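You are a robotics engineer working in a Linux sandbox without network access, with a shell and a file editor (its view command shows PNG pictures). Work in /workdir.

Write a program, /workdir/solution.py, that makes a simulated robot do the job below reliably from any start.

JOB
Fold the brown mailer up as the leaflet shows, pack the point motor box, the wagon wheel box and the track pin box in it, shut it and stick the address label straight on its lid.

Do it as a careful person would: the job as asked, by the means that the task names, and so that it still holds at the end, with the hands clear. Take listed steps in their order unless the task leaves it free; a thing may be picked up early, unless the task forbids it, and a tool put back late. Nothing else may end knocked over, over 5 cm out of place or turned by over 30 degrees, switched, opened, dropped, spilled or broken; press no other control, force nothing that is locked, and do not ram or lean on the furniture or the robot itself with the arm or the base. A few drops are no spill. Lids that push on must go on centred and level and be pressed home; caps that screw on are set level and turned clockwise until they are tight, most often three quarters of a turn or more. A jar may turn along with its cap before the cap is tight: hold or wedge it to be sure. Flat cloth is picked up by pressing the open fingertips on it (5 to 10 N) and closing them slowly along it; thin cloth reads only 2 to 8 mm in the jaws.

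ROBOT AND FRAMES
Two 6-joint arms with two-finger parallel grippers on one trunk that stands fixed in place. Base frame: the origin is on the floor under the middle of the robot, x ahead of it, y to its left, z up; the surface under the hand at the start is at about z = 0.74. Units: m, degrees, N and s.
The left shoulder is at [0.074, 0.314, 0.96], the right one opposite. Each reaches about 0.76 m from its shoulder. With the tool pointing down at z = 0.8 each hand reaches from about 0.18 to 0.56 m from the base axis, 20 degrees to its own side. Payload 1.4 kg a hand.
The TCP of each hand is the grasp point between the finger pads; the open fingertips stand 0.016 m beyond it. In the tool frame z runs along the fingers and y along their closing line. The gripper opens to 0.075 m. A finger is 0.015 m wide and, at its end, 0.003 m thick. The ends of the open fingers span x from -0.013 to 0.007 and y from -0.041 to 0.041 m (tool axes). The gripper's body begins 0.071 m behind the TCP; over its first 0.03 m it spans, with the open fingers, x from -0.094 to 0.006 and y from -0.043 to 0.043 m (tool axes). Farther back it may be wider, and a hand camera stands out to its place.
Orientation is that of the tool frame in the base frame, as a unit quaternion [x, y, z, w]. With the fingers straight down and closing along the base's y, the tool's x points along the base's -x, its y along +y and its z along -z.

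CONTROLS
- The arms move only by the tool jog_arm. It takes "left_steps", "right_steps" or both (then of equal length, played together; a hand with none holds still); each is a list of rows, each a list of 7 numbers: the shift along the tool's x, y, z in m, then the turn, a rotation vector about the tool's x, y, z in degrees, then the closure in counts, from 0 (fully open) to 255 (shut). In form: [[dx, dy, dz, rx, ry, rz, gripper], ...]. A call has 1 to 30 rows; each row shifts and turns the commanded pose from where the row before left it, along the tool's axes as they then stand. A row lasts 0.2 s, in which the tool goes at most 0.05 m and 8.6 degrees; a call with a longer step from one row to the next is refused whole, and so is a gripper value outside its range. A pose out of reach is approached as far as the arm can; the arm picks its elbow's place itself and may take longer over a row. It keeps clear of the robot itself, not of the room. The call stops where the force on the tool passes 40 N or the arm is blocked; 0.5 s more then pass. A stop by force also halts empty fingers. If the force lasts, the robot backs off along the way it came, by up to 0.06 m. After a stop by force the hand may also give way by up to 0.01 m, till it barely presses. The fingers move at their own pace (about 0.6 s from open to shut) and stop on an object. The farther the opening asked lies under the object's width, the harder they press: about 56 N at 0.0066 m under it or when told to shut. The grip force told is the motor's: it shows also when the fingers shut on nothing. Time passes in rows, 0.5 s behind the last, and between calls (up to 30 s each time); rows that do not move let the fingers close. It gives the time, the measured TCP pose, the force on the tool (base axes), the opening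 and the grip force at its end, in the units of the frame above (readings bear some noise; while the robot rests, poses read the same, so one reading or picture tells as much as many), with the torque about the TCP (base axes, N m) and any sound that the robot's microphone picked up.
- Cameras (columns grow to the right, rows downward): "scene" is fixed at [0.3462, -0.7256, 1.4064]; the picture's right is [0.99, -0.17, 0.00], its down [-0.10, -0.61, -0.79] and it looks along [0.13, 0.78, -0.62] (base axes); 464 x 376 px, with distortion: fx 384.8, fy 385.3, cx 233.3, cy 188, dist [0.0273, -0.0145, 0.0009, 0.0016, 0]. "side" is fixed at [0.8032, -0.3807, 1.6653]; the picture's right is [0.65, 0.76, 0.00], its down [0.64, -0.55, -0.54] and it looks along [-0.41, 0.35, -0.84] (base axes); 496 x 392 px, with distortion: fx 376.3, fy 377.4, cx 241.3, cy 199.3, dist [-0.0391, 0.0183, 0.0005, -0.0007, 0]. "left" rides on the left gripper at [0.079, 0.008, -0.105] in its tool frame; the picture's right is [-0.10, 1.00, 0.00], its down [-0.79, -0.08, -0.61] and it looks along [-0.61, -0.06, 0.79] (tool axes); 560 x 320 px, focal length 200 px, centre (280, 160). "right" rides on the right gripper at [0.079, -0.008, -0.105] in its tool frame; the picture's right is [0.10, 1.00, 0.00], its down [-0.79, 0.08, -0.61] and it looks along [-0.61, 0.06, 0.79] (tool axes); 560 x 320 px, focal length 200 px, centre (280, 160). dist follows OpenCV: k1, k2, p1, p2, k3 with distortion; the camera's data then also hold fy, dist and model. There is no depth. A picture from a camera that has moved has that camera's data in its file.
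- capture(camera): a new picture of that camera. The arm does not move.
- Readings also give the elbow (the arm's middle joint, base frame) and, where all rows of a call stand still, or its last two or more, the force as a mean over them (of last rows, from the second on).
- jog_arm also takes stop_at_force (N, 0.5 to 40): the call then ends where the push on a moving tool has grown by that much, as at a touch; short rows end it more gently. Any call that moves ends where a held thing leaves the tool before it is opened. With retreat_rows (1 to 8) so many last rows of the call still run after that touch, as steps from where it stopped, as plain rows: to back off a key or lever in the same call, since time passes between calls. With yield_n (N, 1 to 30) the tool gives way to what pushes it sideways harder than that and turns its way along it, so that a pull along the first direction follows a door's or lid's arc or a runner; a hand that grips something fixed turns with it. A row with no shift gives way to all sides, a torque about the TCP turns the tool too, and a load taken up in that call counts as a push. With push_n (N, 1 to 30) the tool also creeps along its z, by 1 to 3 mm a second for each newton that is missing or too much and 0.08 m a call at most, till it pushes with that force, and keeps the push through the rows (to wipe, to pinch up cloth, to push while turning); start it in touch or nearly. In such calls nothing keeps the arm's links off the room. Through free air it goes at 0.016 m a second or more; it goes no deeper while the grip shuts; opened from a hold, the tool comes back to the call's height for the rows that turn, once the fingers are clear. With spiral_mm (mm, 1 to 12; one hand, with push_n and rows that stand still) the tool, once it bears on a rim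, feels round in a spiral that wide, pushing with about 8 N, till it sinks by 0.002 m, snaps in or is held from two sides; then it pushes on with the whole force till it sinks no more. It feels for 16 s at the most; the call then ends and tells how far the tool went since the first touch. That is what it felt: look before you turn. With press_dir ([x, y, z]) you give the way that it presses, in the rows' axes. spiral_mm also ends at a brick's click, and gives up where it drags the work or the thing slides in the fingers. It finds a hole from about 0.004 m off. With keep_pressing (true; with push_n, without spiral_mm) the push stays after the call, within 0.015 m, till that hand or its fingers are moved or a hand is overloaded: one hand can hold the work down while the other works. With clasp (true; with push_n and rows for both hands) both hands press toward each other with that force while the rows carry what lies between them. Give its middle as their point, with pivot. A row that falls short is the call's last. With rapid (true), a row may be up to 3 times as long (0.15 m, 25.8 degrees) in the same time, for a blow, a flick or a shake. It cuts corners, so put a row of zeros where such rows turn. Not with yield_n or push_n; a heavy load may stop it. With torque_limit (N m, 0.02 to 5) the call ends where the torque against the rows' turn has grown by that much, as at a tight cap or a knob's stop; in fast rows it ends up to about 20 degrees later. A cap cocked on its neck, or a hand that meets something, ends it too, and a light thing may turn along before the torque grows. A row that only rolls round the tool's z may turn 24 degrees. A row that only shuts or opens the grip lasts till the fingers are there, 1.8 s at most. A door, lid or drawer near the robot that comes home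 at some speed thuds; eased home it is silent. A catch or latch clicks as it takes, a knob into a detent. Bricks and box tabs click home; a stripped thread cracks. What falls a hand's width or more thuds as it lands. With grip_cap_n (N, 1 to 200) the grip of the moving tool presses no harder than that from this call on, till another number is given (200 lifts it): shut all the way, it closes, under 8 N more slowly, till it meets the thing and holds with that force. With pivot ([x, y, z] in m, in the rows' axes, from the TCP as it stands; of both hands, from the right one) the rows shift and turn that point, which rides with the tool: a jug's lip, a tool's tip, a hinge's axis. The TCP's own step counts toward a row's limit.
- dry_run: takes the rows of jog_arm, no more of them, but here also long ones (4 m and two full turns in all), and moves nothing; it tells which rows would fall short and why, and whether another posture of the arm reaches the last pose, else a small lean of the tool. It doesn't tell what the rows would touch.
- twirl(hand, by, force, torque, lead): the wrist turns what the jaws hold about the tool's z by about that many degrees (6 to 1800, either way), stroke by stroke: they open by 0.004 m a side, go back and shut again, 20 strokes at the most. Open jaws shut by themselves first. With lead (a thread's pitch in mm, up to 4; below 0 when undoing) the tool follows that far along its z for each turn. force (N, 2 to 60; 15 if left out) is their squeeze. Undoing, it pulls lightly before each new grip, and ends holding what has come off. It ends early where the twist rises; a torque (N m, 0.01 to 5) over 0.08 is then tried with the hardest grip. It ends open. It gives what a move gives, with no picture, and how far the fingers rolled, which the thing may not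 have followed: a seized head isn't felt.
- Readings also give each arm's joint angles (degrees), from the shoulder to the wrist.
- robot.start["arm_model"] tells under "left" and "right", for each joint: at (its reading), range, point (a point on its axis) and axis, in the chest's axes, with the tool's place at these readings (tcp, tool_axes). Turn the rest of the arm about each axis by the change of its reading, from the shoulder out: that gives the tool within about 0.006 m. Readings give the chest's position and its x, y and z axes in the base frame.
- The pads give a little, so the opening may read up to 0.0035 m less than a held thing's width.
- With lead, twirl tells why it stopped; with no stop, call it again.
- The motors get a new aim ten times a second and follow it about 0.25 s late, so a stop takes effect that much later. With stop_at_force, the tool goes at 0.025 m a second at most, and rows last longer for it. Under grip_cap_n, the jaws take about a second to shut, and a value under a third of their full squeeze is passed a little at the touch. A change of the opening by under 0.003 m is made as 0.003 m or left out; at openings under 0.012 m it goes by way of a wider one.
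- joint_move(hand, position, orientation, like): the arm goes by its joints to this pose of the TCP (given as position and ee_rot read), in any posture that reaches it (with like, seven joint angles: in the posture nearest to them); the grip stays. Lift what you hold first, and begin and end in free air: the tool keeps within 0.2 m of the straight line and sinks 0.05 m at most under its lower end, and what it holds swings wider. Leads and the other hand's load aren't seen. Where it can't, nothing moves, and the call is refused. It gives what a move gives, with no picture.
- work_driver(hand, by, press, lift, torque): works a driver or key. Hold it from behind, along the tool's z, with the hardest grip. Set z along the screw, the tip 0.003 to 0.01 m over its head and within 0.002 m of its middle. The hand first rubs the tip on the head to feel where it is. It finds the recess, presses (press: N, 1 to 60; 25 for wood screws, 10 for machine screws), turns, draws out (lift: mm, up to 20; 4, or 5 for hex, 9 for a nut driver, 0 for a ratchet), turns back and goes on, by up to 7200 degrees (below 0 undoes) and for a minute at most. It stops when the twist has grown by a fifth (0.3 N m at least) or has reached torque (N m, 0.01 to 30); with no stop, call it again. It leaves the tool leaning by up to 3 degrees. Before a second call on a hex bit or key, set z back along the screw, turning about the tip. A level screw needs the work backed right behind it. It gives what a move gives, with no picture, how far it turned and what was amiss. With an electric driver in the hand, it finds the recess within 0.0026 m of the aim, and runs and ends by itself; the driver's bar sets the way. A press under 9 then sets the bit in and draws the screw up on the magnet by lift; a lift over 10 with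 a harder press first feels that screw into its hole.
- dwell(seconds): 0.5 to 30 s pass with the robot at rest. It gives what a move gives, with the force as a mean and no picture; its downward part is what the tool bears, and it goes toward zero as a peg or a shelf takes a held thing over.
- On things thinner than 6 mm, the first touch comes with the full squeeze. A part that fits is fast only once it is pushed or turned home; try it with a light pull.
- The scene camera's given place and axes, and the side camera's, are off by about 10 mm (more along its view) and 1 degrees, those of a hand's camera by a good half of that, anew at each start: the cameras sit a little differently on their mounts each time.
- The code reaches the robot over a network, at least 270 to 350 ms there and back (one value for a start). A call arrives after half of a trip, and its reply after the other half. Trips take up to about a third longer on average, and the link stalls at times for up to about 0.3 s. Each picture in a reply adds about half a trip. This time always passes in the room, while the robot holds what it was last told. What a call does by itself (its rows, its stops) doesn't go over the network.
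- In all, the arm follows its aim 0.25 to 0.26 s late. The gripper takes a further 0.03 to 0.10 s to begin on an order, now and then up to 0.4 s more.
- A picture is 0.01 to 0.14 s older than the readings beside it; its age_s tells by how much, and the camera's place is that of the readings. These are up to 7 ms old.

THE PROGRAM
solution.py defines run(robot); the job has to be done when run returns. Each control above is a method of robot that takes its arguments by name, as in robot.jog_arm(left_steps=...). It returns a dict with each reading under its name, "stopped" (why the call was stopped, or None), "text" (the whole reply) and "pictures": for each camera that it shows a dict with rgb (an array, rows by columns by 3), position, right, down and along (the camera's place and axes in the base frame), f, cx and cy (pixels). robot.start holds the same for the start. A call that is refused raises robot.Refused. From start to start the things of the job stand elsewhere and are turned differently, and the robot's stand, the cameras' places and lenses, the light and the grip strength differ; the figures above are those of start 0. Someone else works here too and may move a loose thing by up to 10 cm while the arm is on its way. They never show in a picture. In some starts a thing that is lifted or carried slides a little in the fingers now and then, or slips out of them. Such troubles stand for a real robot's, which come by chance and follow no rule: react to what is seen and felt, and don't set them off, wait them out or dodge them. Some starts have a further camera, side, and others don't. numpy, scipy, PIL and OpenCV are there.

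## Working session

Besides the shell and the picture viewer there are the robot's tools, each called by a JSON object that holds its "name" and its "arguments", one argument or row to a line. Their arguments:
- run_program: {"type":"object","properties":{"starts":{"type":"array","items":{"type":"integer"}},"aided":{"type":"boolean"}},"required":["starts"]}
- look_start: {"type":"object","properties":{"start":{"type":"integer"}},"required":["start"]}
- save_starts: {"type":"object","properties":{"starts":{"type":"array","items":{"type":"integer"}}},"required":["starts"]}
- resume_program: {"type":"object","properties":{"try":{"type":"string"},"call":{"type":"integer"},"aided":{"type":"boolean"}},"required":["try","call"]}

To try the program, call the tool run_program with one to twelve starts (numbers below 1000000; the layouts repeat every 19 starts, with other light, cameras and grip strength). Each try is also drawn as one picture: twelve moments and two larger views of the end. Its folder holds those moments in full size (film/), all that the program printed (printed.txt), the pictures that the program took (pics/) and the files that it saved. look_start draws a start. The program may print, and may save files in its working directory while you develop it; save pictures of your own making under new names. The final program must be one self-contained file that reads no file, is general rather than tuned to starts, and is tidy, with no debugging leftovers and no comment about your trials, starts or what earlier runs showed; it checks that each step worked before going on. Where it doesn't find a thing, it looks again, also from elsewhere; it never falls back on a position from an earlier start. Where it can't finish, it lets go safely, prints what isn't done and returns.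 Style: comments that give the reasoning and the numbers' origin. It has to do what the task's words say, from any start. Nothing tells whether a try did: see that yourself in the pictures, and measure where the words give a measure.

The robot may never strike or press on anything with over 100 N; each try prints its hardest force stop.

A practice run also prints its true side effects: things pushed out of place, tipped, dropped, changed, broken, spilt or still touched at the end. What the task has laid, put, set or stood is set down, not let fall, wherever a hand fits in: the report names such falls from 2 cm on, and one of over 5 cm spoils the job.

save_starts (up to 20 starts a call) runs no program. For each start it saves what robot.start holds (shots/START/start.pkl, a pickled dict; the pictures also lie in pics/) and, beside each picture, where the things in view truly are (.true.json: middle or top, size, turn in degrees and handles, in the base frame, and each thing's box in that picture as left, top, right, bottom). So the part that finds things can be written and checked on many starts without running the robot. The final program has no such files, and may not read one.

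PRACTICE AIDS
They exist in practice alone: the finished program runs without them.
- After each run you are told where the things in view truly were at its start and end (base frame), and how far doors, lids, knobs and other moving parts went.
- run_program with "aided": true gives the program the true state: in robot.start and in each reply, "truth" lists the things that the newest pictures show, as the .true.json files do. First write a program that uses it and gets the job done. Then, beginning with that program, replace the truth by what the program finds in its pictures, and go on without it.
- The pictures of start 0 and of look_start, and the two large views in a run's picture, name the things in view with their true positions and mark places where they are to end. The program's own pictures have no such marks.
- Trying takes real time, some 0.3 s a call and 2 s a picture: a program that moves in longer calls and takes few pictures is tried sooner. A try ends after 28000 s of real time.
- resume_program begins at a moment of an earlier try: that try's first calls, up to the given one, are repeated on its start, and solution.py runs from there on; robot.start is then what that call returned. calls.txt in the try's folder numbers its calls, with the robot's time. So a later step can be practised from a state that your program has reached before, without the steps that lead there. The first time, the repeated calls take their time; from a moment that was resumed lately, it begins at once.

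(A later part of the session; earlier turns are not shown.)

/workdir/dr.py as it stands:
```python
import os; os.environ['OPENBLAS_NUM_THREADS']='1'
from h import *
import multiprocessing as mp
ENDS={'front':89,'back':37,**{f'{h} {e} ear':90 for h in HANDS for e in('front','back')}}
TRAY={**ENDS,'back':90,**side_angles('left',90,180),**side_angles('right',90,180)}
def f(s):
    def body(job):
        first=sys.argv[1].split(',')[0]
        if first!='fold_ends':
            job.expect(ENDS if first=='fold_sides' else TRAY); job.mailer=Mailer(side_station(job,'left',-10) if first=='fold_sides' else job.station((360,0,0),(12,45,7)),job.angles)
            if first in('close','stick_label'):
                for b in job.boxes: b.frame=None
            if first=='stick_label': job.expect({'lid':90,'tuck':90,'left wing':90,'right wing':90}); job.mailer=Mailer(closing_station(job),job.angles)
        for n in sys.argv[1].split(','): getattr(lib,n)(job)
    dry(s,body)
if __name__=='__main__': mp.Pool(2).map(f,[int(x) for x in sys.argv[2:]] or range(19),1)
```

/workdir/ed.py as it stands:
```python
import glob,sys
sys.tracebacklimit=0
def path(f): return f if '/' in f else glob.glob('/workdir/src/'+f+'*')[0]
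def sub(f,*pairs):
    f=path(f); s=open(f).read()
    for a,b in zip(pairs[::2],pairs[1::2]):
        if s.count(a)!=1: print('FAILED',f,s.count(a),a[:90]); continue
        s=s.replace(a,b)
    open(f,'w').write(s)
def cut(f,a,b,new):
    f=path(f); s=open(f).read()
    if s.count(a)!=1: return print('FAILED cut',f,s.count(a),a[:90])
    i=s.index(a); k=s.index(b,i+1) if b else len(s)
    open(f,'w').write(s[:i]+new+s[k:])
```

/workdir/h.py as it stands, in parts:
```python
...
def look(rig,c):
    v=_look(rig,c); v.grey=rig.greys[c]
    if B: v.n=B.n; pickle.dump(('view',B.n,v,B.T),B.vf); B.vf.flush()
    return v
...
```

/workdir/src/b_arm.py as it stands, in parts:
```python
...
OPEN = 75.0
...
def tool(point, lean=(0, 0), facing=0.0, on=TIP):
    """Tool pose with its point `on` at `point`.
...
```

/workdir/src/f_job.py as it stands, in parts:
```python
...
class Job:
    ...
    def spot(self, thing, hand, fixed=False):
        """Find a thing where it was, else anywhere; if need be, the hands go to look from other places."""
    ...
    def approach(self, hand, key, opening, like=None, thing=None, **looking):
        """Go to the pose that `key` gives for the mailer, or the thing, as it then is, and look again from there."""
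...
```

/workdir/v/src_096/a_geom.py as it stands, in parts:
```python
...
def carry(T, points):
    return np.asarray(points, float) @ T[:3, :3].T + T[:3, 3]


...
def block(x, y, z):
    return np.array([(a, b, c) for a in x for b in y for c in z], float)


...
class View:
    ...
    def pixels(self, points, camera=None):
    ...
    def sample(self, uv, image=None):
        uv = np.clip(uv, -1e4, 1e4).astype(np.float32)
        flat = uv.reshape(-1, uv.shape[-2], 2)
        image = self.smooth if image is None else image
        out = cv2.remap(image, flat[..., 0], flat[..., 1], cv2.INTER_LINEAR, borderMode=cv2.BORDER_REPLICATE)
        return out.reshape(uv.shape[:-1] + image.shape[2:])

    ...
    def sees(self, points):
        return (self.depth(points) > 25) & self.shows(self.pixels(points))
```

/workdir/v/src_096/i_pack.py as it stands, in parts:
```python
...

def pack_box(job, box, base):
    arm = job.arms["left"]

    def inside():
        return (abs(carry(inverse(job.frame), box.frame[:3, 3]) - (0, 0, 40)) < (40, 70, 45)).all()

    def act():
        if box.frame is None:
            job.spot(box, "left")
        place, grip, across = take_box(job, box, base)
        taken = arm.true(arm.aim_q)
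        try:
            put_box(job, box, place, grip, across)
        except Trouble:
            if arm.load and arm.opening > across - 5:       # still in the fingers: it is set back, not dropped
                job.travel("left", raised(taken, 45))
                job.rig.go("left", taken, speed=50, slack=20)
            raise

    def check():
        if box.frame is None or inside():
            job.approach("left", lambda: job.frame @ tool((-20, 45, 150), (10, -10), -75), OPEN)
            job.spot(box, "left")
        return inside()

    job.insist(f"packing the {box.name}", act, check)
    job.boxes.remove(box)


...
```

```bash
cd /workdir; cat > e1.py <<'E'
from ed import *
sub('i_pack','''def pack_box(job, box, base):
    arm = job.arms["left"]
''','''# The mailer's shade tints everything; its card is 0.2 to 0.6 redder there than the table, and 0.3 to 0.5 less blue.
IN_SHADE = {"point motor box": lambda view: view.red < -0.04,
            "wagon wheel box": lambda view: view.red + view.blue < -0.62,
            "track pin box": lambda view: view.red > 0.72}


def seen_inside(job, box, base):
    """Whether 400 square mm of the box's colour show between the mailer's walls; a packed box shows over 1000."""
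    job.approach("left", lambda: job.frame @ tool((-20, 45, 150), (10, -10), -75), OPEN)
    view = job.rig.look("left")
    points = carry(job.frame, block(range(-50, 51, 2), range(-80, 81, 2), [base + box.size[2]]))
    coloured = view.sample(view.pixels(points)[None], np.float32(IN_SHADE[box.name](view)))[0]
    B_LOG("    inside", 0, 4 * coloured @ view.sees(points))
    return 4 * coloured @ view.sees(points) > 400


def pack_box(job, box, base):
    arm = job.arms["left"]
''','''            job.approach("left", lambda: job.frame @ tool((-20, 45, 150), (10, -10), -75), OPEN)
            job.spot(box, "left")
        return''','''            if seen_inside(job, box, base):
                return True
            job.spot(box, "left")
        return''')
E
python3 e1.py; sed -n 160p h.py | cut -c200-900; sed -n 128,141p h.py | cut -c1-260
```

```text
e; job.spot=lambda *a,**k:None; lib.on_feeder=lambda j:sys._getframe(1).f_code.co_name=='act'; lib.label_on_lid=lambda j:j.frame; rig.look=lambda c:None; Thing.find=lambda *a,**k:False; out=MARKS; out.clear()
_go=Rig.go
def go(rig,h,*keys,**k):
    f=sys._getframe(1); n=SPLIT.get(f.f_code.co_name,99)
    for i in range(0,len(keys),n): r=_go(rig,h,*keys[i:i+n],**k)
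    return r
Rig.go=go
_touch=Rig.touch
def touch(rig,h,*a,**k):
    e=_touch(rig,h,*a,**k)
    if abs(e)>5: log('   touch',h,e,rig.arms[h].force.round())
    return e
Rig.touch=touch
class DryRobot:
    class Refused(Exception): pass
```

```bash
cd /workdir; sed -i 's/lib.label_on_lid=lambda j:j.frame;/lib.label_on_lid=lambda j:j.frame; lib.seen_inside=lambda *a:True;/' h.py; python3 dr.py pack,close 0 1 4 9; python3 dr.py stick_label 2>&1 | paste -s | cut -c1-1500; ./mk ">survey"
```

```text
0 motor(468,-10,0) wheel(468,-10,0) pin(468,-10,0) wings(468,-10,0) tuck(468,-10,0) shut(468,-10,0) | tuck_in:r:right wing=3 tuck_in:r:lid=4 crease_tuck:r:tuck=4 fold_wings:r:tuck=5 fold_wings:l:tuck=5 tuck_in:l:tuck=6 crease_tuck:r:lid=6
    grip -1 wagon wheel box -334.0 -0.882947592858927 45
1 motor(468,-10,0) wheel(468,-10,0) pin(468,-10,0) wings(468,-10,0) tuck(468,-10,0) shut(468,-10,0) | take_box:l:stand=-1 put_box:l:stand=-1 Job.travel:l:stand=-1 put_box:l:tuck=2 put_box:l:lid=2 Job.travel:l:tuck=2 Job.approach:l:tuck=2 tuck_in:r:right wing=3 tuck_in:r:lid=4 crease_tuck:r:tuck=4 fold_wings:r:tuck=5 fold_wings:l:tuck=5 tuck_in:l:tuck=6 crease_tuck:r:lid=6
9 motor(468,-10,0) wheel(468,-10,0) pin(468,-10,0) wings(468,-10,0) tuck(468,-10,0) shut(468,-10,0) | tuck_in:r:right wing=3 tuck_in:r:lid=4 crease_tuck:r:tuck=4 fold_wings:r:tuck=5 fold_wings:l:tuck=5 tuck_in:l:tuck=6 crease_tuck:r:lid=6
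4 motor(468,-10,0) wheel(468,-10,0) pin(468,-10,0) wings(468,-10,0) tuck(468,-10,0) shut(468,-10,0) | tuck_in:r:right wing=3 tuck_in:r:lid=4 crease_tuck:r:tuck=4 fold_wings:r:tuck=5 fold_wings:l:tuck=5 tuck_in:l:tuck=6 crease_tuck:r:lid=6
1 stuck(468,-10,0) | 	0 stuck(468,-10,0) | 	2 stuck(468,-10,0) | 	3 stuck(468,-10,0) | 	4 stuck(468,-10,0) | 	    grip -3 (38, 12, 1)	5 stuck(468,-10,0) | 	    grip -3 (45, 24, 1)	6 stuck(468,-10,0) | 	7 stuck(468,-10,0) | 	8 stuck(468,-10,0) | 	    grip -3 (38, 12, 1)	9 stuck(468,-10,0) | 	    grip -3 (52, 0, -1)	11 stuck(468,-10,0) | 	    grip -3 (38, 12, 1)	10 stuck(468,-10,0) | 	13 stuck(468,-10,0) | 	    grip -3 (38, 12, 1)	12 stuck(468,-10,0) | 	    grip -3 (45, 24, 1)	14 stuck(468,-10,0) | 	    grip -3 (45, 24, 1)	15 stuck(468,-10,0) | 	16 stuck(468,-10,0) | 	17 stuck(468,-10,0) | 	18 stuck(468,-10,0) | 
```

{"name": "run_program", "arguments": {
  "starts": [77,80,84,85,87,88,89,90,91,92,93,94],
  "aided": true
}}

```text
start 77: the program ran to its end; ended at 1521 s after 1033 calls; force stops 1, the hardest at 40 N; side effects: none; picture: runs/098_start77/film.png
truly, at the start (base frame, m): brown mailer middle [0.28, 0.033, 0.741], turned -68.0 degrees; point motor box middle [0.299, 0.508, 0.754], turned 14.0 degrees; brown mailer inside top [0.284, 0.034, 0.743], turned -68.0 degrees; wagon wheel box middle [0.318, 0.429, 0.754], turned 14.0 degrees; track pin box middle [0.338, 0.349, 0.754], turned 14.0 degrees; address label middle [0.411, -0.299, 0.815], turned -113.0 degrees; order board middle [0.318, 0.431, 0.743], turned 14.0 degrees; brown mailer front wall middle [0.194, -0.001, 0.741], turned to -0.0 degrees (shut 90.0, open 0.0); brown mailer right outer wall middle [0.328, -0.088, 0.741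], turned to -0.0 degrees (shut 90.0, open 0.0); brown mailer right front ear middle [0.237, -0.108, 0.741], turned to -0.0 degrees (shut 90.0, open 0.0); brown mailer back wall middle [0.367, 0.067, 0.741], turned to -0.0 degrees (shut 90.0, open 0.0); brown mailer right back ear middle [0.408, -0.041, 0.741], turned to 0.0 degrees (shut 90.0, open 0.0); brown mailer right wall top middle [0.343, -0.125, 0.741], turned to 0.0 degrees (shut 90.0, open 0.0); brown mailer left front ear middle [0.153, 0.106, 0.741], turned to -0.0 degrees (shut 90.0, open 0.0); brown mailer left outer wall middle [0.232, 0.154, 0.741], turned to -0.0 degrees (shut 90.0, open 0.0); brown mailer left inner wall middle [0.203, 0.227, 0.741], turned to 0.0 degrees (shut 90.0, open 0.0)
truly, at the end (base frame, m): address label middle [0.452, -0.03, 0.814], turned -94.0 degrees; order board middle [0.323, 0.436, 0.743], turned 12.0 degrees; label feeder middle [0.451, -0.316, 0.777], turned -112.0 degrees; brown mailer left wall top middle [0.456, 0.083, 0.814], turned to 92.8 degrees (shut 90.0, open 0.0); brown mailer left outer wall middle [0.456, 0.086, 0.778], turned to 89.6 degrees (shut 90.0, open 0.0); brown mailer left inner wall middle [0.455, 0.079, 0.778], turned to 86.7 degrees (shut 90.0, open 0.0); brown mailer left lid wing middle [0.457, 0.075, 0.785], turned to 89.1 degrees (shut 90.0, open 0.0); brown mailer front wall middle [0.392, -0.003, 0.778], turned to 89.4 degrees (shut 90.0, open 0.0); brown mailer tuck flap middle [0.395, -0.003, 0.777], turned to 88.2 degrees (shut 90.0, open 0.0); brown mailer lid middle [0.449, -0.007, 0.812], turned to 91.4 degrees (shut 90.0, open 0.0); brown mailer right wall top middle [0.441, -0.097, 0.814], turned to 94.3 degrees (shut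 90.0, open 0.0); brown mailer right outer wall middle [0.441, -0.1, 0.778], turned to 89.6 degrees (shut 90.0, open 0.0)
truly, parts that move: brown mailer front wall turns from 90 (shut) to 0 (open) degrees: -0 at the start, -0 to 150.7 on the way, 89.4 at the end; brown mailer right outer wall turns from 90 (shut) to 0 (open) degrees: -0 at the start, -0.8 to 90.3 on the way, 89.6 at the end; brown mailer right front ear turns from 90 (shut) to 0 (open) degrees: -0 at the start, -34.1 to 160.6 on the way, 89.5 at the end; brown mailer back wall turns from 90 (shut) to 0 (open) degrees: -0 at the start, -0 to 92.4 on the way, 91 at the end; brown mailer right back ear turns from 90 (shut) to 0 (open) degrees: 0 at the start, 0 to 166 on the way, 89.5 at the end; brown mailer right wall top turns from 90 (shut) to 0 (open) degrees: 0 at the start, -1 to 99.4 on the way, 94.3 at the end; brown mailer left front ear turns from 90 (shut) to 0 (open) degrees: -0 at the start, -34.1 to 160.6 on the way, 89.5 at the end; brown mailer left outer wall turns from 90 (shut) to 0 (open) degrees: -0 at the start, -1.6 to 90.3 on the way, 89.6 at the end

start 80: the program ran to its end; ended at 912 s after 585 calls; force stops 1, the hardest at 40 N; side effects: none; picture: runs/098_start80/film.png
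truly, at the start (base frame, m): brown mailer middle [0.418, -0.017, 0.741], turned -97.0 degrees; point motor box middle [0.698, 0.307, 0.754], turned -145.0 degrees; brown mailer inside top [0.422, -0.017, 0.743], turned -97.0 degrees; wagon wheel box middle [0.651, 0.374, 0.754], turned -145.0 degrees; track pin box middle [0.604, 0.441, 0.754], turned -145.0 degrees; address label middle [0.53, -0.363, 0.815], turned -89.0 degrees; brown mailer left front ear middle [0.342, 0.109, 0.741], turned to -0.0 degrees (shut 90.0, open 0.0); brown mailer left inner wall middle [0.444, 0.19, 0.741], turned to 0.0 degrees (shut 90.0, open 0.0); brown mailer left wall top middle [0.439, 0.152, 0.741], turned to 0.0 degrees (shut 90.0, open 0.0); brown mailer left outer wall middle [0.434, 0.112, 0.741], turned to -0.0 degrees (shut 90.0, open 0.0); brown mailer front wall middle [0.326, -0.005, 0.741], turned to 0.0 degrees (shut 90.0, open 0.0); brown mailer left back ear middle [0.523, 0.086, 0.741], turned to 0.0 degrees (shut 90.0, open 0.0); brown mailer right inner wall middle [0.392, -0.224, 0.741], turned to 0.0 degrees (shut 90.0, open 0.0); brown mailer right wall top middle [0.397, -0.185, 0.741], turned to 0.0 degrees (shut 90.0, open 0.0); label feeder middle [0.573, -0.362, 0.777], turned -89.0 degrees; brown mailer back wall middle [0.51, -0.029, 0.741], turned to -0.0 degrees (shut 90.0, open 0.0)
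truly, at the end (base frame, m): brown mailer middle [0.345, -0.017, 0.773], turned -90.0 degrees; point motor box middle [0.698, 0.307, 0.754], turned -145.0 degrees; brown mailer inside top [0.349, -0.017, 0.772], turned -90.0 degrees; wagon wheel box middle [0.651, 0.374, 0.754], turned -145.0 degrees; track pin box middle [0.604, 0.441, 0.754], turned -145.0 degrees; address label middle [0.53, -0.363, 0.815], turned -89.0 degrees; brown mailer front wall middle [0.314, -0.017, 0.836], turned to 83.6 degrees (shut 90.0, open 0.0); brown mailer left front ear middle [0.335, 0.076, 0.824], turned to 84.1 degrees (shut 90.0, open 0.0); brown mailer right front ear middle [0.336, -0.108, 0.824], turned to 88.3 degrees (shut 90.0, open 0.0); brown mailer left outer wall middle [0.344, 0.113, 0.773], turned to 0.1 degrees (shut 90.0, open 0.0); brown mailer back wall middle [0.429, -0.017, 0.742], turned to 33.2 degrees (shut 90.0, open 0.0); brown mailer left back ear middle [0.427, 0.072, 0.767], turned to 93.0 degrees (shut 90.0, open 0.0); brown mailer right outer wall middle [0.345, -0.147, 0.773], turned to 0.1 degrees (shut 90.0, open 0.0); brown mailer right back ear middle [0.427, -0.107, 0.767], turned to 89.8 degrees (shut 90.0, open 0.0); brown mailer left wall top middle [0.344, 0.153, 0.773], turned to 0.7 degrees (shut 90.0, open 0.0); brown mailer right wall top middle [0.345, -0.187, 0.773], turned to 1.0 degrees (shut 90.0, open 0.0)
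truly, parts that move: brown mailer left front ear turns from 90 (shut) to 0 (open) degrees: -0 at the start, -49.7 to 160.5 on the way, 84.1 at the end; brown mailer left inner wall turns from 90 (shut) to 0 (open) degrees: 0 at the start, -0.1 to 0.1 on the way, -0 at the end; brown mailer left wall top turns from 90 (shut) to 0 (open) degrees: 0 at the start, 0 to 1.8 on the way, 0.7 at the end; brown mailer left outer wall turns from 90 (shut) to 0 (open) degrees: -0 at the start, -0.2 to 3.1 on the way, 0.1 at the end; brown mailer front wall turns from 90 (shut) to 0 (open) degrees: 0 at the start, 0 to 154.8 on the way, 83.6 at the end; brown mailer left back ear turns from 90 (shut) to 0 (open) degrees: 0 at the start, 0 to 163.3 on the way, 93 at the end; brown mailer right inner wall turns from 90 (shut) to 0 (open) degrees: 0 at the start, -0.1 to 0.2 on the way, 0 at the end; brown mailer right wall top turns from 90 (shut) to 0 (open) degrees: 0 at the start, -0.4 to 1 on the way, 1 at the end

start 84: the program ran to its end; ended at 1351 s after 934 calls; force stops 0; side effects: none; picture: runs/098_start84/film.png
truly, at the start (base frame, m): brown mailer middle [0.436, 0.028, 0.741], turned -93.0 degrees; point motor box middle [0.53, 0.509, 0.754], turned -21.0 degrees; brown mailer inside top [0.44, 0.028, 0.743], turned -93.0 degrees; wagon wheel box middle [0.501, 0.432, 0.754], turned -21.0 degrees; track pin box middle [0.471, 0.355, 0.754], turned -21.0 degrees; address label middle [0.488, -0.339, 0.815], turned -86.0 degrees; brown mailer left front ear middle [0.35, 0.148, 0.741], turned to -0.0 degrees (shut 90.0, open 0.0); brown mailer left inner wall middle [0.446, 0.237, 0.741], turned to 0.0 degrees (shut 90.0, open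 0.0); brown mailer left wall top middle [0.444, 0.198, 0.741], turned to 0.0 degrees (shut 90.0, open 0.0); brown mailer left outer wall middle [0.442, 0.158, 0.741], turned to -0.0 degrees (shut 90.0, open 0.0); label feeder middle [0.531, -0.336, 0.777], turned -86.0 degrees; brown mailer right inner wall middle [0.426, -0.18, 0.741], turned to 0.0 degrees (shut 90.0, open 0.0); brown mailer front wall middle [0.343, 0.033, 0.741], turned to 0.0 degrees (shut 90.0, open 0.0); brown mailer left back ear middle [0.533, 0.139, 0.741], turned to 0.0 degrees (shut 90.0, open 0.0); brown mailer right wall top middle [0.428, -0.141, 0.741], turned to 0.0 degrees (shut 90.0, open 0.0); order board middle [0.501, 0.434, 0.743], turned -21.0 degrees
truly, at the end (base frame, m): address label middle [0.486, -0.035, 0.814], turned -92.0 degrees; label feeder middle [0.531, -0.336, 0.777], turned -86.0 degrees; order board middle [0.505, 0.434, 0.743], turned -21.0 degrees; brown mailer right wall top middle [0.476, -0.105, 0.814], turned to 94.7 degrees (shut 90.0, open 0.0); brown mailer right outer wall middle [0.476, -0.109, 0.778], turned to 89.7 degrees (shut 90.0, open 0.0); brown mailer right inner wall middle [0.477, -0.102, 0.778], turned to 84.7 degrees (shut 90.0, open 0.0); brown mailer right lid wing middle [0.479, -0.098, 0.785], turned to 89.2 degrees (shut 90.0, open 0.0); brown mailer left wall top middle [0.485, 0.075, 0.814], turned to 93.2 degrees (shut 90.0, open 0.0); brown mailer left outer wall middle [0.486, 0.078, 0.778], turned to 89.6 degrees (shut 90.0, open 0.0); brown mailer left inner wall middle [0.485, 0.071, 0.778], turned to 86.5 degrees (shut 90.0, open 0.0); brown mailer left lid wing middle [0.487, 0.067, 0.785], turned to 88.9 degrees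 (shut 90.0, open 0.0); brown mailer front wall middle [0.424, -0.012, 0.778], turned to 89.4 degrees (shut 90.0, open 0.0); brown mailer tuck flap middle [0.427, -0.013, 0.777], turned to 88.2 degrees (shut 90.0, open 0.0); brown mailer lid middle [0.481, -0.015, 0.812], turned to 91.5 degrees (shut 90.0, open 0.0)
truly, parts that move: brown mailer left front ear turns from 90 (shut) to 0 (open) degrees: -0 at the start, -74.5 to 161.2 on the way, 89.5 at the end; brown mailer left inner wall turns from 90 (shut) to 0 (open) degrees: 0 at the start, -0.1 to 110.7 on the way, 86.5 at the end; brown mailer left wall top turns from 90 (shut) to 0 (open) degrees: 0 at the start, 0 to 95.6 on the way, 93.2 at the end; brown mailer left outer wall turns from 90 (shut) to 0 (open) degrees: -0 at the start, -0.1 to 90.3 on the way, 89.6 at the end; brown mailer right inner wall turns from 90 (shut) to 0 (open) degrees: 0 at the start, -1.4 to 99.5 on the way, 84.7 at the end; brown mailer front wall turns from 90 (shut) to 0 (open) degrees: 0 at the start, 0 to 162.2 on the way, 89.4 at the end; brown mailer left back ear turns from 90 (shut) to 0 (open) degrees: 0 at the start, 0 to 165 on the way, 89.5 at the end; brown mailer right wall top turns from 90 (shut) to 0 (open) degrees: 0 at the start, -1.3 to 98.9 on the way, 94.7 at the end

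start 85: the program ran to its end; ended at 1480 s after 1065 calls; force stops 1, the hardest at 40 N; side effects: none; picture: runs/098_start85/film.png
truly, at the start (base frame, m): brown mailer middle [0.331, -0.071, 0.741], turned -98.0 degrees; point motor box middle [0.609, 0.331, 0.754], turned -46.0 degrees; brown mailer inside top [0.335, -0.072, 0.743], turned -98.0 degrees; wagon wheel box middle [0.55, 0.273, 0.754], turned -46.0 degrees; track pin box middle [0.492, 0.216, 0.754], turned -46.0 degrees; address label middle [0.417, -0.453, 0.815], turned -86.0 degrees; brown mailer front wall middle [0.239, -0.059, 0.741], turned to 0.0 degrees (shut 90.0, open 0.0); brown mailer right front ear middle [0.225, -0.174, 0.741], turned to -0.0 degrees (shut 90.0, open 0.0); brown mailer left front ear middle [0.256, 0.055, 0.741], turned to -0.0 degrees (shut 90.0, open 0.0); brown mailer right outer wall middle [0.314, -0.2, 0.741], turned to -0.0 degrees (shut 90.0, open 0.0); brown mailer left outer wall middle [0.348, 0.057, 0.741], turned to -0.0 degrees (shut 90.0, open 0.0); brown mailer back wall middle [0.424, -0.084, 0.741], turned to -0.0 degrees (shut 90.0, open 0.0); brown mailer right wall top middle [0.309, -0.24, 0.741], turned to 0.0 degrees (shut 90.0, open 0.0); brown mailer left wall top middle [0.354, 0.097, 0.741], turned to 0.0 degrees (shut 90.0, open 0.0); brown mailer right back ear middle [0.407, -0.198, 0.741], turned to 0.0 degrees (shut 90.0, open 0.0); brown mailer left back ear middle [0.437, 0.031, 0.741], turned to 0.0 degrees (shut 90.0, open 0.0)
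truly, at the end (base frame, m): address label middle [0.434, -0.015, 0.814], turned -100.0 degrees; order board middle [0.553, 0.275, 0.743], turned -46.0 degrees; label feeder middle [0.46, -0.45, 0.777], turned -86.0 degrees; brown mailer left wall top middle [0.45, 0.095, 0.814], turned to 94.6 degrees (shut 90.0, open 0.0); brown mailer left outer wall middle [0.451, 0.099, 0.778], turned to 89.7 degrees (shut 90.0, open 0.0); brown mailer left inner wall middle [0.45, 0.092, 0.778], turned to 84.8 degrees (shut 90.0, open 0.0); brown mailer left lid wing middle [0.451, 0.087, 0.785], turned to 89.2 degrees (shut 90.0, open 0.0); brown mailer front wall middle [0.379, 0.016, 0.778], turned to 89.4 degrees (shut 90.0, open 0.0); brown mailer tuck flap middle [0.382, 0.016, 0.777], turned to 88.2 degrees (shut 90.0, open 0.0); brown mailer lid middle [0.435, 0.006, 0.812], turned to 91.5 degrees (shut 90.0, open 0.0)
truly, parts that move: brown mailer front wall turns from 90 (shut) to 0 (open) degrees: 0 at the start, 0 to 151.9 on the way, 89.4 at the end; brown mailer right front ear turns from 90 (shut) to 0 (open) degrees: -0 at the start, -39.1 to 160.9 on the way, 89.5 at the end; brown mailer left front ear turns from 90 (shut) to 0 (open) degrees: -0 at the start, -39.1 to 161.1 on the way, 89.5 at the end; brown mailer right outer wall turns from 90 (shut) to 0 (open) degrees: -0 at the start, -0.1 to 90.3 on the way, 89.6 at the end; brown mailer left outer wall turns from 90 (shut) to 0 (open) degrees: -0 at the start, -0.4 to 90.3 on the way, 89.7 at the end; brown mailer back wall turns from 90 (shut) to 0 (open) degrees: -0 at the start, -0 to 92.4 on the way, 90.9 at the end; brown mailer right wall top turns from 90 (shut) to 0 (open) degrees: 0 at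 the start, 0 to 99.1 on the way, 93.2 at the end; brown mailer left wall top turns from 90 (shut) to 0 (open) degrees: 0 at the start, -0.3 to 98.4 on the way, 94.6 at the end

start 87: the program ran to its end; ended at 1262 s after 876 calls; force stops 1, the hardest at 40 N; side effects: none; picture: runs/098_start87/film.png
truly, at the start (base frame, m): brown mailer middle [0.279, -0.02, 0.741], turned -74.0 degrees; point motor box middle [0.524, 0.347, 0.754], turned -83.0 degrees; brown mailer inside top [0.282, -0.019, 0.743], turned -74.0 degrees; wagon wheel box middle [0.443, 0.337, 0.754], turned -83.0 degrees; track pin box middle [0.361, 0.328, 0.754], turned -83.0 degrees; address label middle [0.382, -0.382, 0.815], turned -94.0 degrees; brown mailer front wall middle [0.189, -0.046, 0.741], turned to 0.0 degrees (shut 90.0, open 0.0); order board middle [0.445, 0.338, 0.743], turned -83.0 degrees; brown mailer right outer wall middle [0.314, -0.145, 0.741], turned to -0.0 degrees (shut 90.0, open 0.0); brown mailer back wall middle [0.368, 0.005, 0.741], turned to -0.0 degrees (shut 90.0, open 0.0); brown mailer right front ear middle [0.222, -0.156, 0.741], turned to -0.0 degrees (shut 90.0, open 0.0); brown mailer right back ear middle [0.398, -0.106, 0.741], turned to 0.0 degrees (shut 90.0, open 0.0); brown mailer right wall top middle [0.325, -0.184, 0.741], turned to 0.0 degrees (shut 90.0, open 0.0); brown mailer left lid wing middle [0.425, 0.135, 0.741], turned to 0.0 degrees (shut 90.0, open 0.0); brown mailer left outer wall middle [0.243, 0.105, 0.741], turned to -0.0 degrees (shut 90.0, open 0.0); brown mailer left front ear middle [0.159, 0.065, 0.741], turned to -0.0 degrees (shut 90.0, open 0.0)
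truly, at the end (base frame, m): address label middle [0.481, -0.033, 0.814], turned -93.0 degrees; order board middle [0.445, 0.338, 0.743], turned -83.0 degrees; label feeder middle [0.425, -0.385, 0.777], turned -94.0 degrees; brown mailer left wall top middle [0.483, 0.079, 0.814], turned to 92.9 degrees (shut 90.0, open 0.0); brown mailer left outer wall middle [0.483, 0.082, 0.778], turned to 89.6 degrees (shut 90.0, open 0.0); brown mailer left inner wall middle [0.483, 0.075, 0.778], turned to 86.7 degrees (shut 90.0, open 0.0); brown mailer front wall middle [0.421, -0.008, 0.778], turned to 89.4 degrees (shut 90.0, open 0.0); brown mailer tuck flap middle [0.424, -0.008, 0.777], turned to 88.2 degrees (shut 90.0, open 0.0); brown mailer lid middle [0.478, -0.011, 0.812], turned to 91.5 degrees (shut 90.0, open 0.0)
truly, parts that move: brown mailer front wall turns from 90 (shut) to 0 (open) degrees: 0 at the start, 0 to 154.7 on the way, 89.4 at the end; brown mailer right outer wall turns from 90 (shut) to 0 (open) degrees: -0 at the start, -2.2 to 90.3 on the way, 89.6 at the end; brown mailer back wall turns from 90 (shut) to 0 (open) degrees: -0 at the start, -0.1 to 92.4 on the way, 90.9 at the end; brown mailer right front ear turns from 90 (shut) to 0 (open) degrees: -0 at the start, -48.2 to 160.8 on the way, 89.5 at the end; brown mailer right back ear turns from 90 (shut) to 0 (open) degrees: 0 at the start, 0 to 164.2 on the way, 89.5 at the end; brown mailer right wall top turns from 90 (shut) to 0 (open) degrees: 0 at the start, -0.3 to 99.2 on the way, 93.5 at the end; brown mailer left lid wing turns from 90 (shut) to 0 (open) degrees: 0 at the start, -2.1 to 89.1 on the way, 89 at the end; brown mailer left outer wall turns from 90 (shut)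 to 0 (open) degrees: -0 at the start, -0.1 to 90.3 on the way, 89.6 at the end

start 88: the program ran to its end; ended at 1286 s after 833 calls; force stops 0; side effects: none; picture: runs/098_start88/film.png
truly, at the start (base frame, m): brown mailer middle [0.387, -0.019, 0.741], turned -96.0 degrees; point motor box middle [0.513, 0.347, 0.754], turned 99.0 degrees; brown mailer inside top [0.391, -0.019, 0.743], turned -96.0 degrees; wagon wheel box middle [0.594, 0.36, 0.754], turned 99.0 degrees; track pin box middle [0.675, 0.372, 0.754], turned 99.0 degrees; address label middle [0.5, -0.393, 0.815], turned -67.0 degrees; brown mailer front wall middle [0.294, -0.01, 0.741], turned to 0.0 degrees (shut 90.0, open 0.0); brown mailer right front ear middle [0.284, -0.124, 0.741], turned to -0.0 degrees (shut 90.0, open 0.0); brown mailer right outer wall middle [0.374, -0.148, 0.741], turned to -0.0 degrees (shut 90.0, open 0.0); brown mailer left front ear middle [0.307, 0.105, 0.741], turned to -0.0 degrees (shut 90.0, open 0.0); brown mailer right wall top middle [0.37, -0.188, 0.741], turned to 0.0 degrees (shut 90.0, open 0.0); brown mailer left outer wall middle [0.399, 0.111, 0.741], turned to -0.0 degrees (shut 90.0, open 0.0); brown mailer right inner wall middle [0.366, -0.227, 0.741], turned to 0.0 degrees (shut 90.0, open 0.0); brown mailer back wall middle [0.479, -0.028, 0.741], turned to -0.0 degrees (shut 90.0, open 0.0); brown mailer right back ear middle [0.466, -0.143, 0.741], turned to 0.0 degrees (shut 90.0, open 0.0); brown mailer left wall top middle [0.403, 0.15, 0.741], turned to 0.0 degrees (shut 90.0, open 0.0)
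truly, at the end (base frame, m): address label middle [0.479, -0.034, 0.814], turned -92.0 degrees; label feeder middle [0.54, -0.376, 0.777], turned -66.0 degrees; brown mailer right wall top middle [0.471, -0.103, 0.814], turned to 94.7 degrees (shut 90.0, open 0.0); brown mailer right outer wall middle [0.471, -0.106, 0.778], turned to 89.7 degrees (shut 90.0, open 0.0); brown mailer right inner wall middle [0.471, -0.099, 0.778], turned to 84.8 degrees (shut 90.0, open 0.0); order board middle [0.595, 0.36, 0.743], turned 98.0 degrees; brown mailer front wall middle [0.415, -0.012, 0.778], turned to 89.4 degrees (shut 90.0, open 0.0); brown mailer tuck flap middle [0.418, -0.012, 0.777], turned to 88.2 degrees (shut 90.0, open 0.0); brown mailer lid middle [0.472, -0.013, 0.812], turned to 91.5 degrees (shut 90.0, open 0.0)
truly, parts that move: brown mailer front wall turns from 90 (shut) to 0 (open) degrees: 0 at the start, 0 to 150.8 on the way, 89.4 at the end; brown mailer right front ear turns from 90 (shut) to 0 (open) degrees: -0 at the start, -33.5 to 160.3 on the way, 89.5 at the end; brown mailer right outer wall turns from 90 (shut) to 0 (open) degrees: -0 at the start, -0.3 to 90.3 on the way, 89.7 at the end; brown mailer left front ear turns from 90 (shut) to 0 (open) degrees: -0 at the start, -33.5 to 160.7 on the way, 89.5 at the end; brown mailer right wall top turns from 90 (shut) to 0 (open) degrees: 0 at the start, -0.6 to 99.4 on the way, 94.7 at the end; brown mailer left outer wall turns from 90 (shut) to 0 (open) degrees: -0 at the start, -0.9 to 90.3 on the way, 89.6 at the end; brown mailer right inner wall turns from 90 (shut) to 0 (open) degrees: 0 at the start, -0.7 to 106 on the way, 84.8 at the end; brown mailer back wall turns from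 90 (shut) to 0 (open) degrees: -0 at the start, -0 to 92.4 on the way, 90.9 at the end

start 89: the program ran to its end; ended at 1348 s after 911 calls; force stops 1, the hardest at 40 N; side effects: none; picture: runs/098_start89/film.png
truly, at the start (base frame, m): brown mailer middle [0.427, -0.017, 0.741], turned -85.0 degrees; point motor box middle [0.391, 0.358, 0.754], turned 107.0 degrees; brown mailer inside top [0.431, -0.017, 0.743], turned -85.0 degrees; wagon wheel box middle [0.469, 0.382, 0.754], turned 107.0 degrees; track pin box middle [0.548, 0.406, 0.754], turned 107.0 degrees; address label middle [0.546, -0.371, 0.815], turned -90.0 degrees; brown mailer right inner wall middle [0.447, -0.225, 0.741], turned to 0.0 degrees (shut 90.0, open 0.0); order board middle [0.468, 0.382, 0.743], turned 107.0 degrees; brown mailer right wall top middle [0.443, -0.186, 0.741], turned to 0.0 degrees (shut 90.0, open 0.0); brown mailer right front ear middle [0.347, -0.14, 0.741], turned to -0.0 degrees (shut 90.0, open 0.0); label feeder middle [0.589, -0.371, 0.777], turned -90.0 degrees; brown mailer right outer wall middle [0.44, -0.146, 0.741], turned to -0.0 degrees (shut 90.0, open 0.0); brown mailer right back ear middle [0.529, -0.123, 0.741], turned to 0.0 degrees (shut 90.0, open 0.0); brown mailer front wall middle [0.335, -0.026, 0.741], turned to 0.0 degrees (shut 90.0, open 0.0); brown mailer left inner wall middle [0.408, 0.191, 0.741], turned to 0.0 degrees (shut 90.0, open 0.0)
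truly, at the end (base frame, m): address label middle [0.494, -0.034, 0.814], turned -97.0 degrees; order board middle [0.468, 0.382, 0.743], turned 107.0 degrees; brown mailer left wall top middle [0.506, 0.077, 0.814], turned to 92.8 degrees (shut 90.0, open 0.0); brown mailer left outer wall middle [0.506, 0.08, 0.778], turned to 89.6 degrees (shut 90.0, open 0.0); label feeder middle [0.589, -0.371, 0.777], turned -90.0 degrees; brown mailer left inner wall middle [0.505, 0.073, 0.778], turned to 87.0 degrees (shut 90.0, open 0.0); brown mailer left lid wing middle [0.507, 0.069, 0.785], turned to 88.8 degrees (shut 90.0, open 0.0); brown mailer front wall middle [0.437, -0.004, 0.778], turned to 89.3 degrees (shut 90.0, open 0.0); brown mailer tuck flap middle [0.44, -0.005, 0.777], turned to 88.2 degrees (shut 90.0, open 0.0); brown mailer lid middle [0.493, -0.013, 0.812], turned to 91.4 degrees (shut 90.0, open 0.0)
truly, parts that move: brown mailer right inner wall turns from 90 (shut) to 0 (open) degrees: 0 at the start, -0.1 to 109.4 on the way, 86.1 at the end; brown mailer right wall top turns from 90 (shut) to 0 (open) degrees: 0 at the start, 0 to 99.4 on the way, 93.4 at the end; brown mailer right front ear turns from 90 (shut) to 0 (open) degrees: -0 at the start, -44.9 to 160.8 on the way, 89.5 at the end; brown mailer right outer wall turns from 90 (shut) to 0 (open) degrees: -0 at the start, -0.1 to 90.3 on the way, 89.6 at the end; brown mailer right back ear turns from 90 (shut) to 0 (open) degrees: 0 at the start, 0 to 164.8 on the way, 89.5 at the end; brown mailer front wall turns from 90 (shut) to 0 (open) degrees: 0 at the start, 0 to 153.2 on the way, 89.3 at the end; brown mailer left inner wall turns from 90 (shut) to 0 (open) degrees: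 0 at the start, -0.1 to 111 on the way, 87 at the end; brown mailer left wall top turns from 90 (shut) to 0 (open) degrees: 0 at the start, 0 to 98.7 on the way, 92.8 at the end

start 90: the program ran to its end; ended at 1198 s after 833 calls; force stops 0; side effects: none; picture: runs/098_start90/film.png
truly, at the start (base frame, m): brown mailer middle [0.249, -0.017, 0.741], turned -102.0 degrees; point motor box middle [0.435, 0.436, 0.754], turned 2.0 degrees; brown mailer inside top [0.253, -0.018, 0.743], turned -102.0 degrees; wagon wheel box middle [0.439, 0.354, 0.754], turned 2.0 degrees; track pin box middle [0.442, 0.273, 0.754], turned 2.0 degrees; address label middle [0.357, -0.433, 0.815], turned -68.0 degrees; brown mailer left inner wall middle [0.292, 0.188, 0.741], turned to 0.0 degrees (shut 90.0, open 0.0); brown mailer left wall top middle [0.284, 0.149, 0.741], turned to 0.0 degrees (shut 90.0, open 0.0); brown mailer left outer wall middle [0.276, 0.11, 0.741], turned to -0.0 degrees (shut 90.0, open 0.0); brown mailer left back ear middle [0.362, 0.077, 0.741], turned to 0.0 degrees (shut 90.0, open 0.0); brown mailer back wall middle [0.341, -0.036, 0.741], turned to -0.0 degrees (shut 90.0, open 0.0); brown mailer right outer wall middle [0.223, -0.144, 0.741], turned to -0.0 degrees (shut 90.0, open 0.0); brown mailer right back ear middle [0.316, -0.148, 0.741], turned to 0.0 degrees (shut 90.0, open 0.0); brown mailer front wall middle [0.159, 0.002, 0.741], turned to 0.0 degrees (shut 90.0, open 0.0); brown mailer right wall top middle [0.215, -0.183, 0.741], turned to 0.0 degrees (shut 90.0, open 0.0); brown mailer right front ear middle [0.136, -0.111, 0.741], turned to -0.0 degrees (shut 90.0, open 0.0)
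truly, at the end (base frame, m): address label middle [0.472, -0.028, 0.814], turned -94.0 degrees; label feeder middle [0.397, -0.417, 0.777], turned -68.0 degrees; order board middle [0.443, 0.358, 0.743], turned 2.0 degrees; brown mailer right wall top middle [0.466, -0.098, 0.814], turned to 93.0 degrees (shut 90.0, open 0.0); brown mailer right outer wall middle [0.465, -0.101, 0.778], turned to 89.7 degrees (shut 90.0, open 0.0); brown mailer left wall top middle [0.476, 0.082, 0.814], turned to 93.0 degrees (shut 90.0, open 0.0); brown mailer right inner wall middle [0.466, -0.095, 0.778], turned to 86.8 degrees (shut 90.0, open 0.0); brown mailer right lid wing middle [0.468, -0.091, 0.785], turned to 88.8 degrees (shut 90.0, open 0.0); brown mailer left outer wall middle [0.476, 0.085, 0.778], turned to 89.7 degrees (shut 90.0, open 0.0); brown mailer left inner wall middle [0.476, 0.078, 0.778], turned to 86.8 degrees (shut 90.0, open 0.0); brown mailer left lid wing middle [0.477, 0.074, 0.785], turned to 88.8 degrees (shut 90.0, open 0.0); brown mailer lid middle [0.471, -0.008, 0.812], turned to 91.4 degrees (shut 90.0, open 0.0); brown mailer front wall middle [0.414, -0.005, 0.778], turned to 89.4 degrees (shut 90.0, open 0.0)
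truly, parts that move: brown mailer left inner wall turns from 90 (shut) to 0 (open) degrees: 0 at the start, -0.7 to 110.8 on the way, 86.8 at the end; brown mailer left wall top turns from 90 (shut) to 0 (open) degrees: 0 at the start, -0.6 to 98.6 on the way, 93 at the end; brown mailer left outer wall turns from 90 (shut) to 0 (open) degrees: -0 at the start, -1.6 to 90.3 on the way, 89.7 at the end; brown mailer left back ear turns from 90 (shut) to 0 (open) degrees: 0 at the start, 0 to 164.2 on the way, 89.5 at the end; brown mailer back wall turns from 90 (shut) to 0 (open) degrees: -0 at the start, -0 to 92.4 on the way, 91 at the end; brown mailer right outer wall turns from 90 (shut) to 0 (open) degrees: -0 at the start, -0.1 to 90.3 on the way, 89.7 at the end; brown mailer right back ear turns from 90 (shut) to 0 (open) degrees: 0 at the start, 0 to 162.6 on the way, 89.5 at the end; brown mailer front wall turns from 90 (shut) to 0 (open) degrees: 0 at the start, 0 to 151.9 on the way, 89.4 at the end

start 91: the program ran to its end; ended at 1260 s after 870 calls; force stops 0; side effects: none; picture: runs/098_start91/film.png
truly, at the start (base frame, m): brown mailer middle [0.261, -0.016, 0.741], turned -83.0 degrees; point motor box middle [0.244, 0.361, 0.754], turned 97.0 degrees; brown mailer inside top [0.265, -0.015, 0.743], turned -83.0 degrees; wagon wheel box middle [0.325, 0.37, 0.754], turned 97.0 degrees; track pin box middle [0.407, 0.38, 0.754], turned 97.0 degrees; address label middle [0.364, -0.367, 0.815], turned -69.0 degrees; label feeder middle [0.404, -0.351, 0.777], turned -69.0 degrees; order board middle [0.323, 0.37, 0.743], turned 97.0 degrees; brown mailer left inner wall middle [0.235, 0.192, 0.741], turned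 to 0.0 degrees (shut 90.0, open 0.0); brown mailer left wall top middle [0.24, 0.153, 0.741], turned to 0.0 degrees (shut 90.0, open 0.0); brown mailer right inner wall middle [0.286, -0.223, 0.741], turned to 0.0 degrees (shut 90.0, open 0.0); brown mailer left back ear middle [0.337, 0.11, 0.741], turned to 0.0 degrees (shut 90.0, open 0.0); brown mailer left outer wall middle [0.245, 0.113, 0.741], turned to -0.0 degrees (shut 90.0, open 0.0); brown mailer left lid wing middle [0.43, 0.115, 0.741], turned to 0.0 degrees (shut 90.0, open 0.0); brown mailer right wall top middle [0.282, -0.184, 0.741], turned to 0.0 degrees (shut 90.0, open 0.0); brown mailer right outer wall middle [0.277, -0.145, 0.741], turned to -0.0 degrees (shut 90.0, open 0.0)
truly, at the end (base frame, m): address label middle [0.49, -0.038, 0.814], turned -99.0 degrees; order board middle [0.323, 0.37, 0.743], turned 97.0 degrees; label feeder middle [0.404, -0.351, 0.777], turned -69.0 degrees; brown mailer left wall top middle [0.496, 0.077, 0.814], turned to 94.7 degrees (shut 90.0, open 0.0); brown mailer left inner wall middle [0.496, 0.073, 0.778], turned to 84.7 degrees (shut 90.0, open 0.0); brown mailer front wall middle [0.428, -0.005, 0.778], turned to 89.4 degrees (shut 90.0, open 0.0); brown mailer tuck flap middle [0.431, -0.006, 0.777], turned to 88.2 degrees (shut 90.0, open 0.0); brown mailer lid middle [0.485, -0.013, 0.812], turned to 91.5 degrees (shut 90.0, open 0.0); brown mailer right wall top middle [0.473, -0.102, 0.814], turned to 94.7 degrees (shut 90.0, open 0.0)
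truly, parts that move: brown mailer left inner wall turns from 90 (shut) to 0 (open) degrees: 0 at the start, -0.6 to 108.6 on the way, 84.7 at the end; brown mailer left wall top turns from 90 (shut) to 0 (open) degrees: 0 at the start, -0.5 to 99.3 on the way, 94.7 at the end; brown mailer right inner wall turns from 90 (shut) to 0 (open) degrees: 0 at the start, -0.9 to 107.1 on the way, 84.7 at the end; brown mailer left back ear turns from 90 (shut) to 0 (open) degrees: 0 at the start, 0 to 166 on the way, 89.5 at the end; brown mailer left outer wall turns from 90 (shut) to 0 (open) degrees: -0 at the start, -0.4 to 90.3 on the way, 89.7 at the end; brown mailer left lid wing turns from 90 (shut) to 0 (open) degrees: 0 at the start, -1.5 to 92.2 on the way, 89.2 at the end; brown mailer right wall top turns from 90 (shut) to 0 (open) degrees: 0 at the start, -0.9 to 99.4 on the way, 94.7 at the end; brown mailer right outer wall turns from 90 (shut) to 0 (open) degrees: -0 at the start, -2.9 to 90.3 on the way, 89.7 at the end

start 92: the program ran to its end; ended at 1318 s after 942 calls; force stops 0; side effects: none; picture: runs/098_start92/film.png
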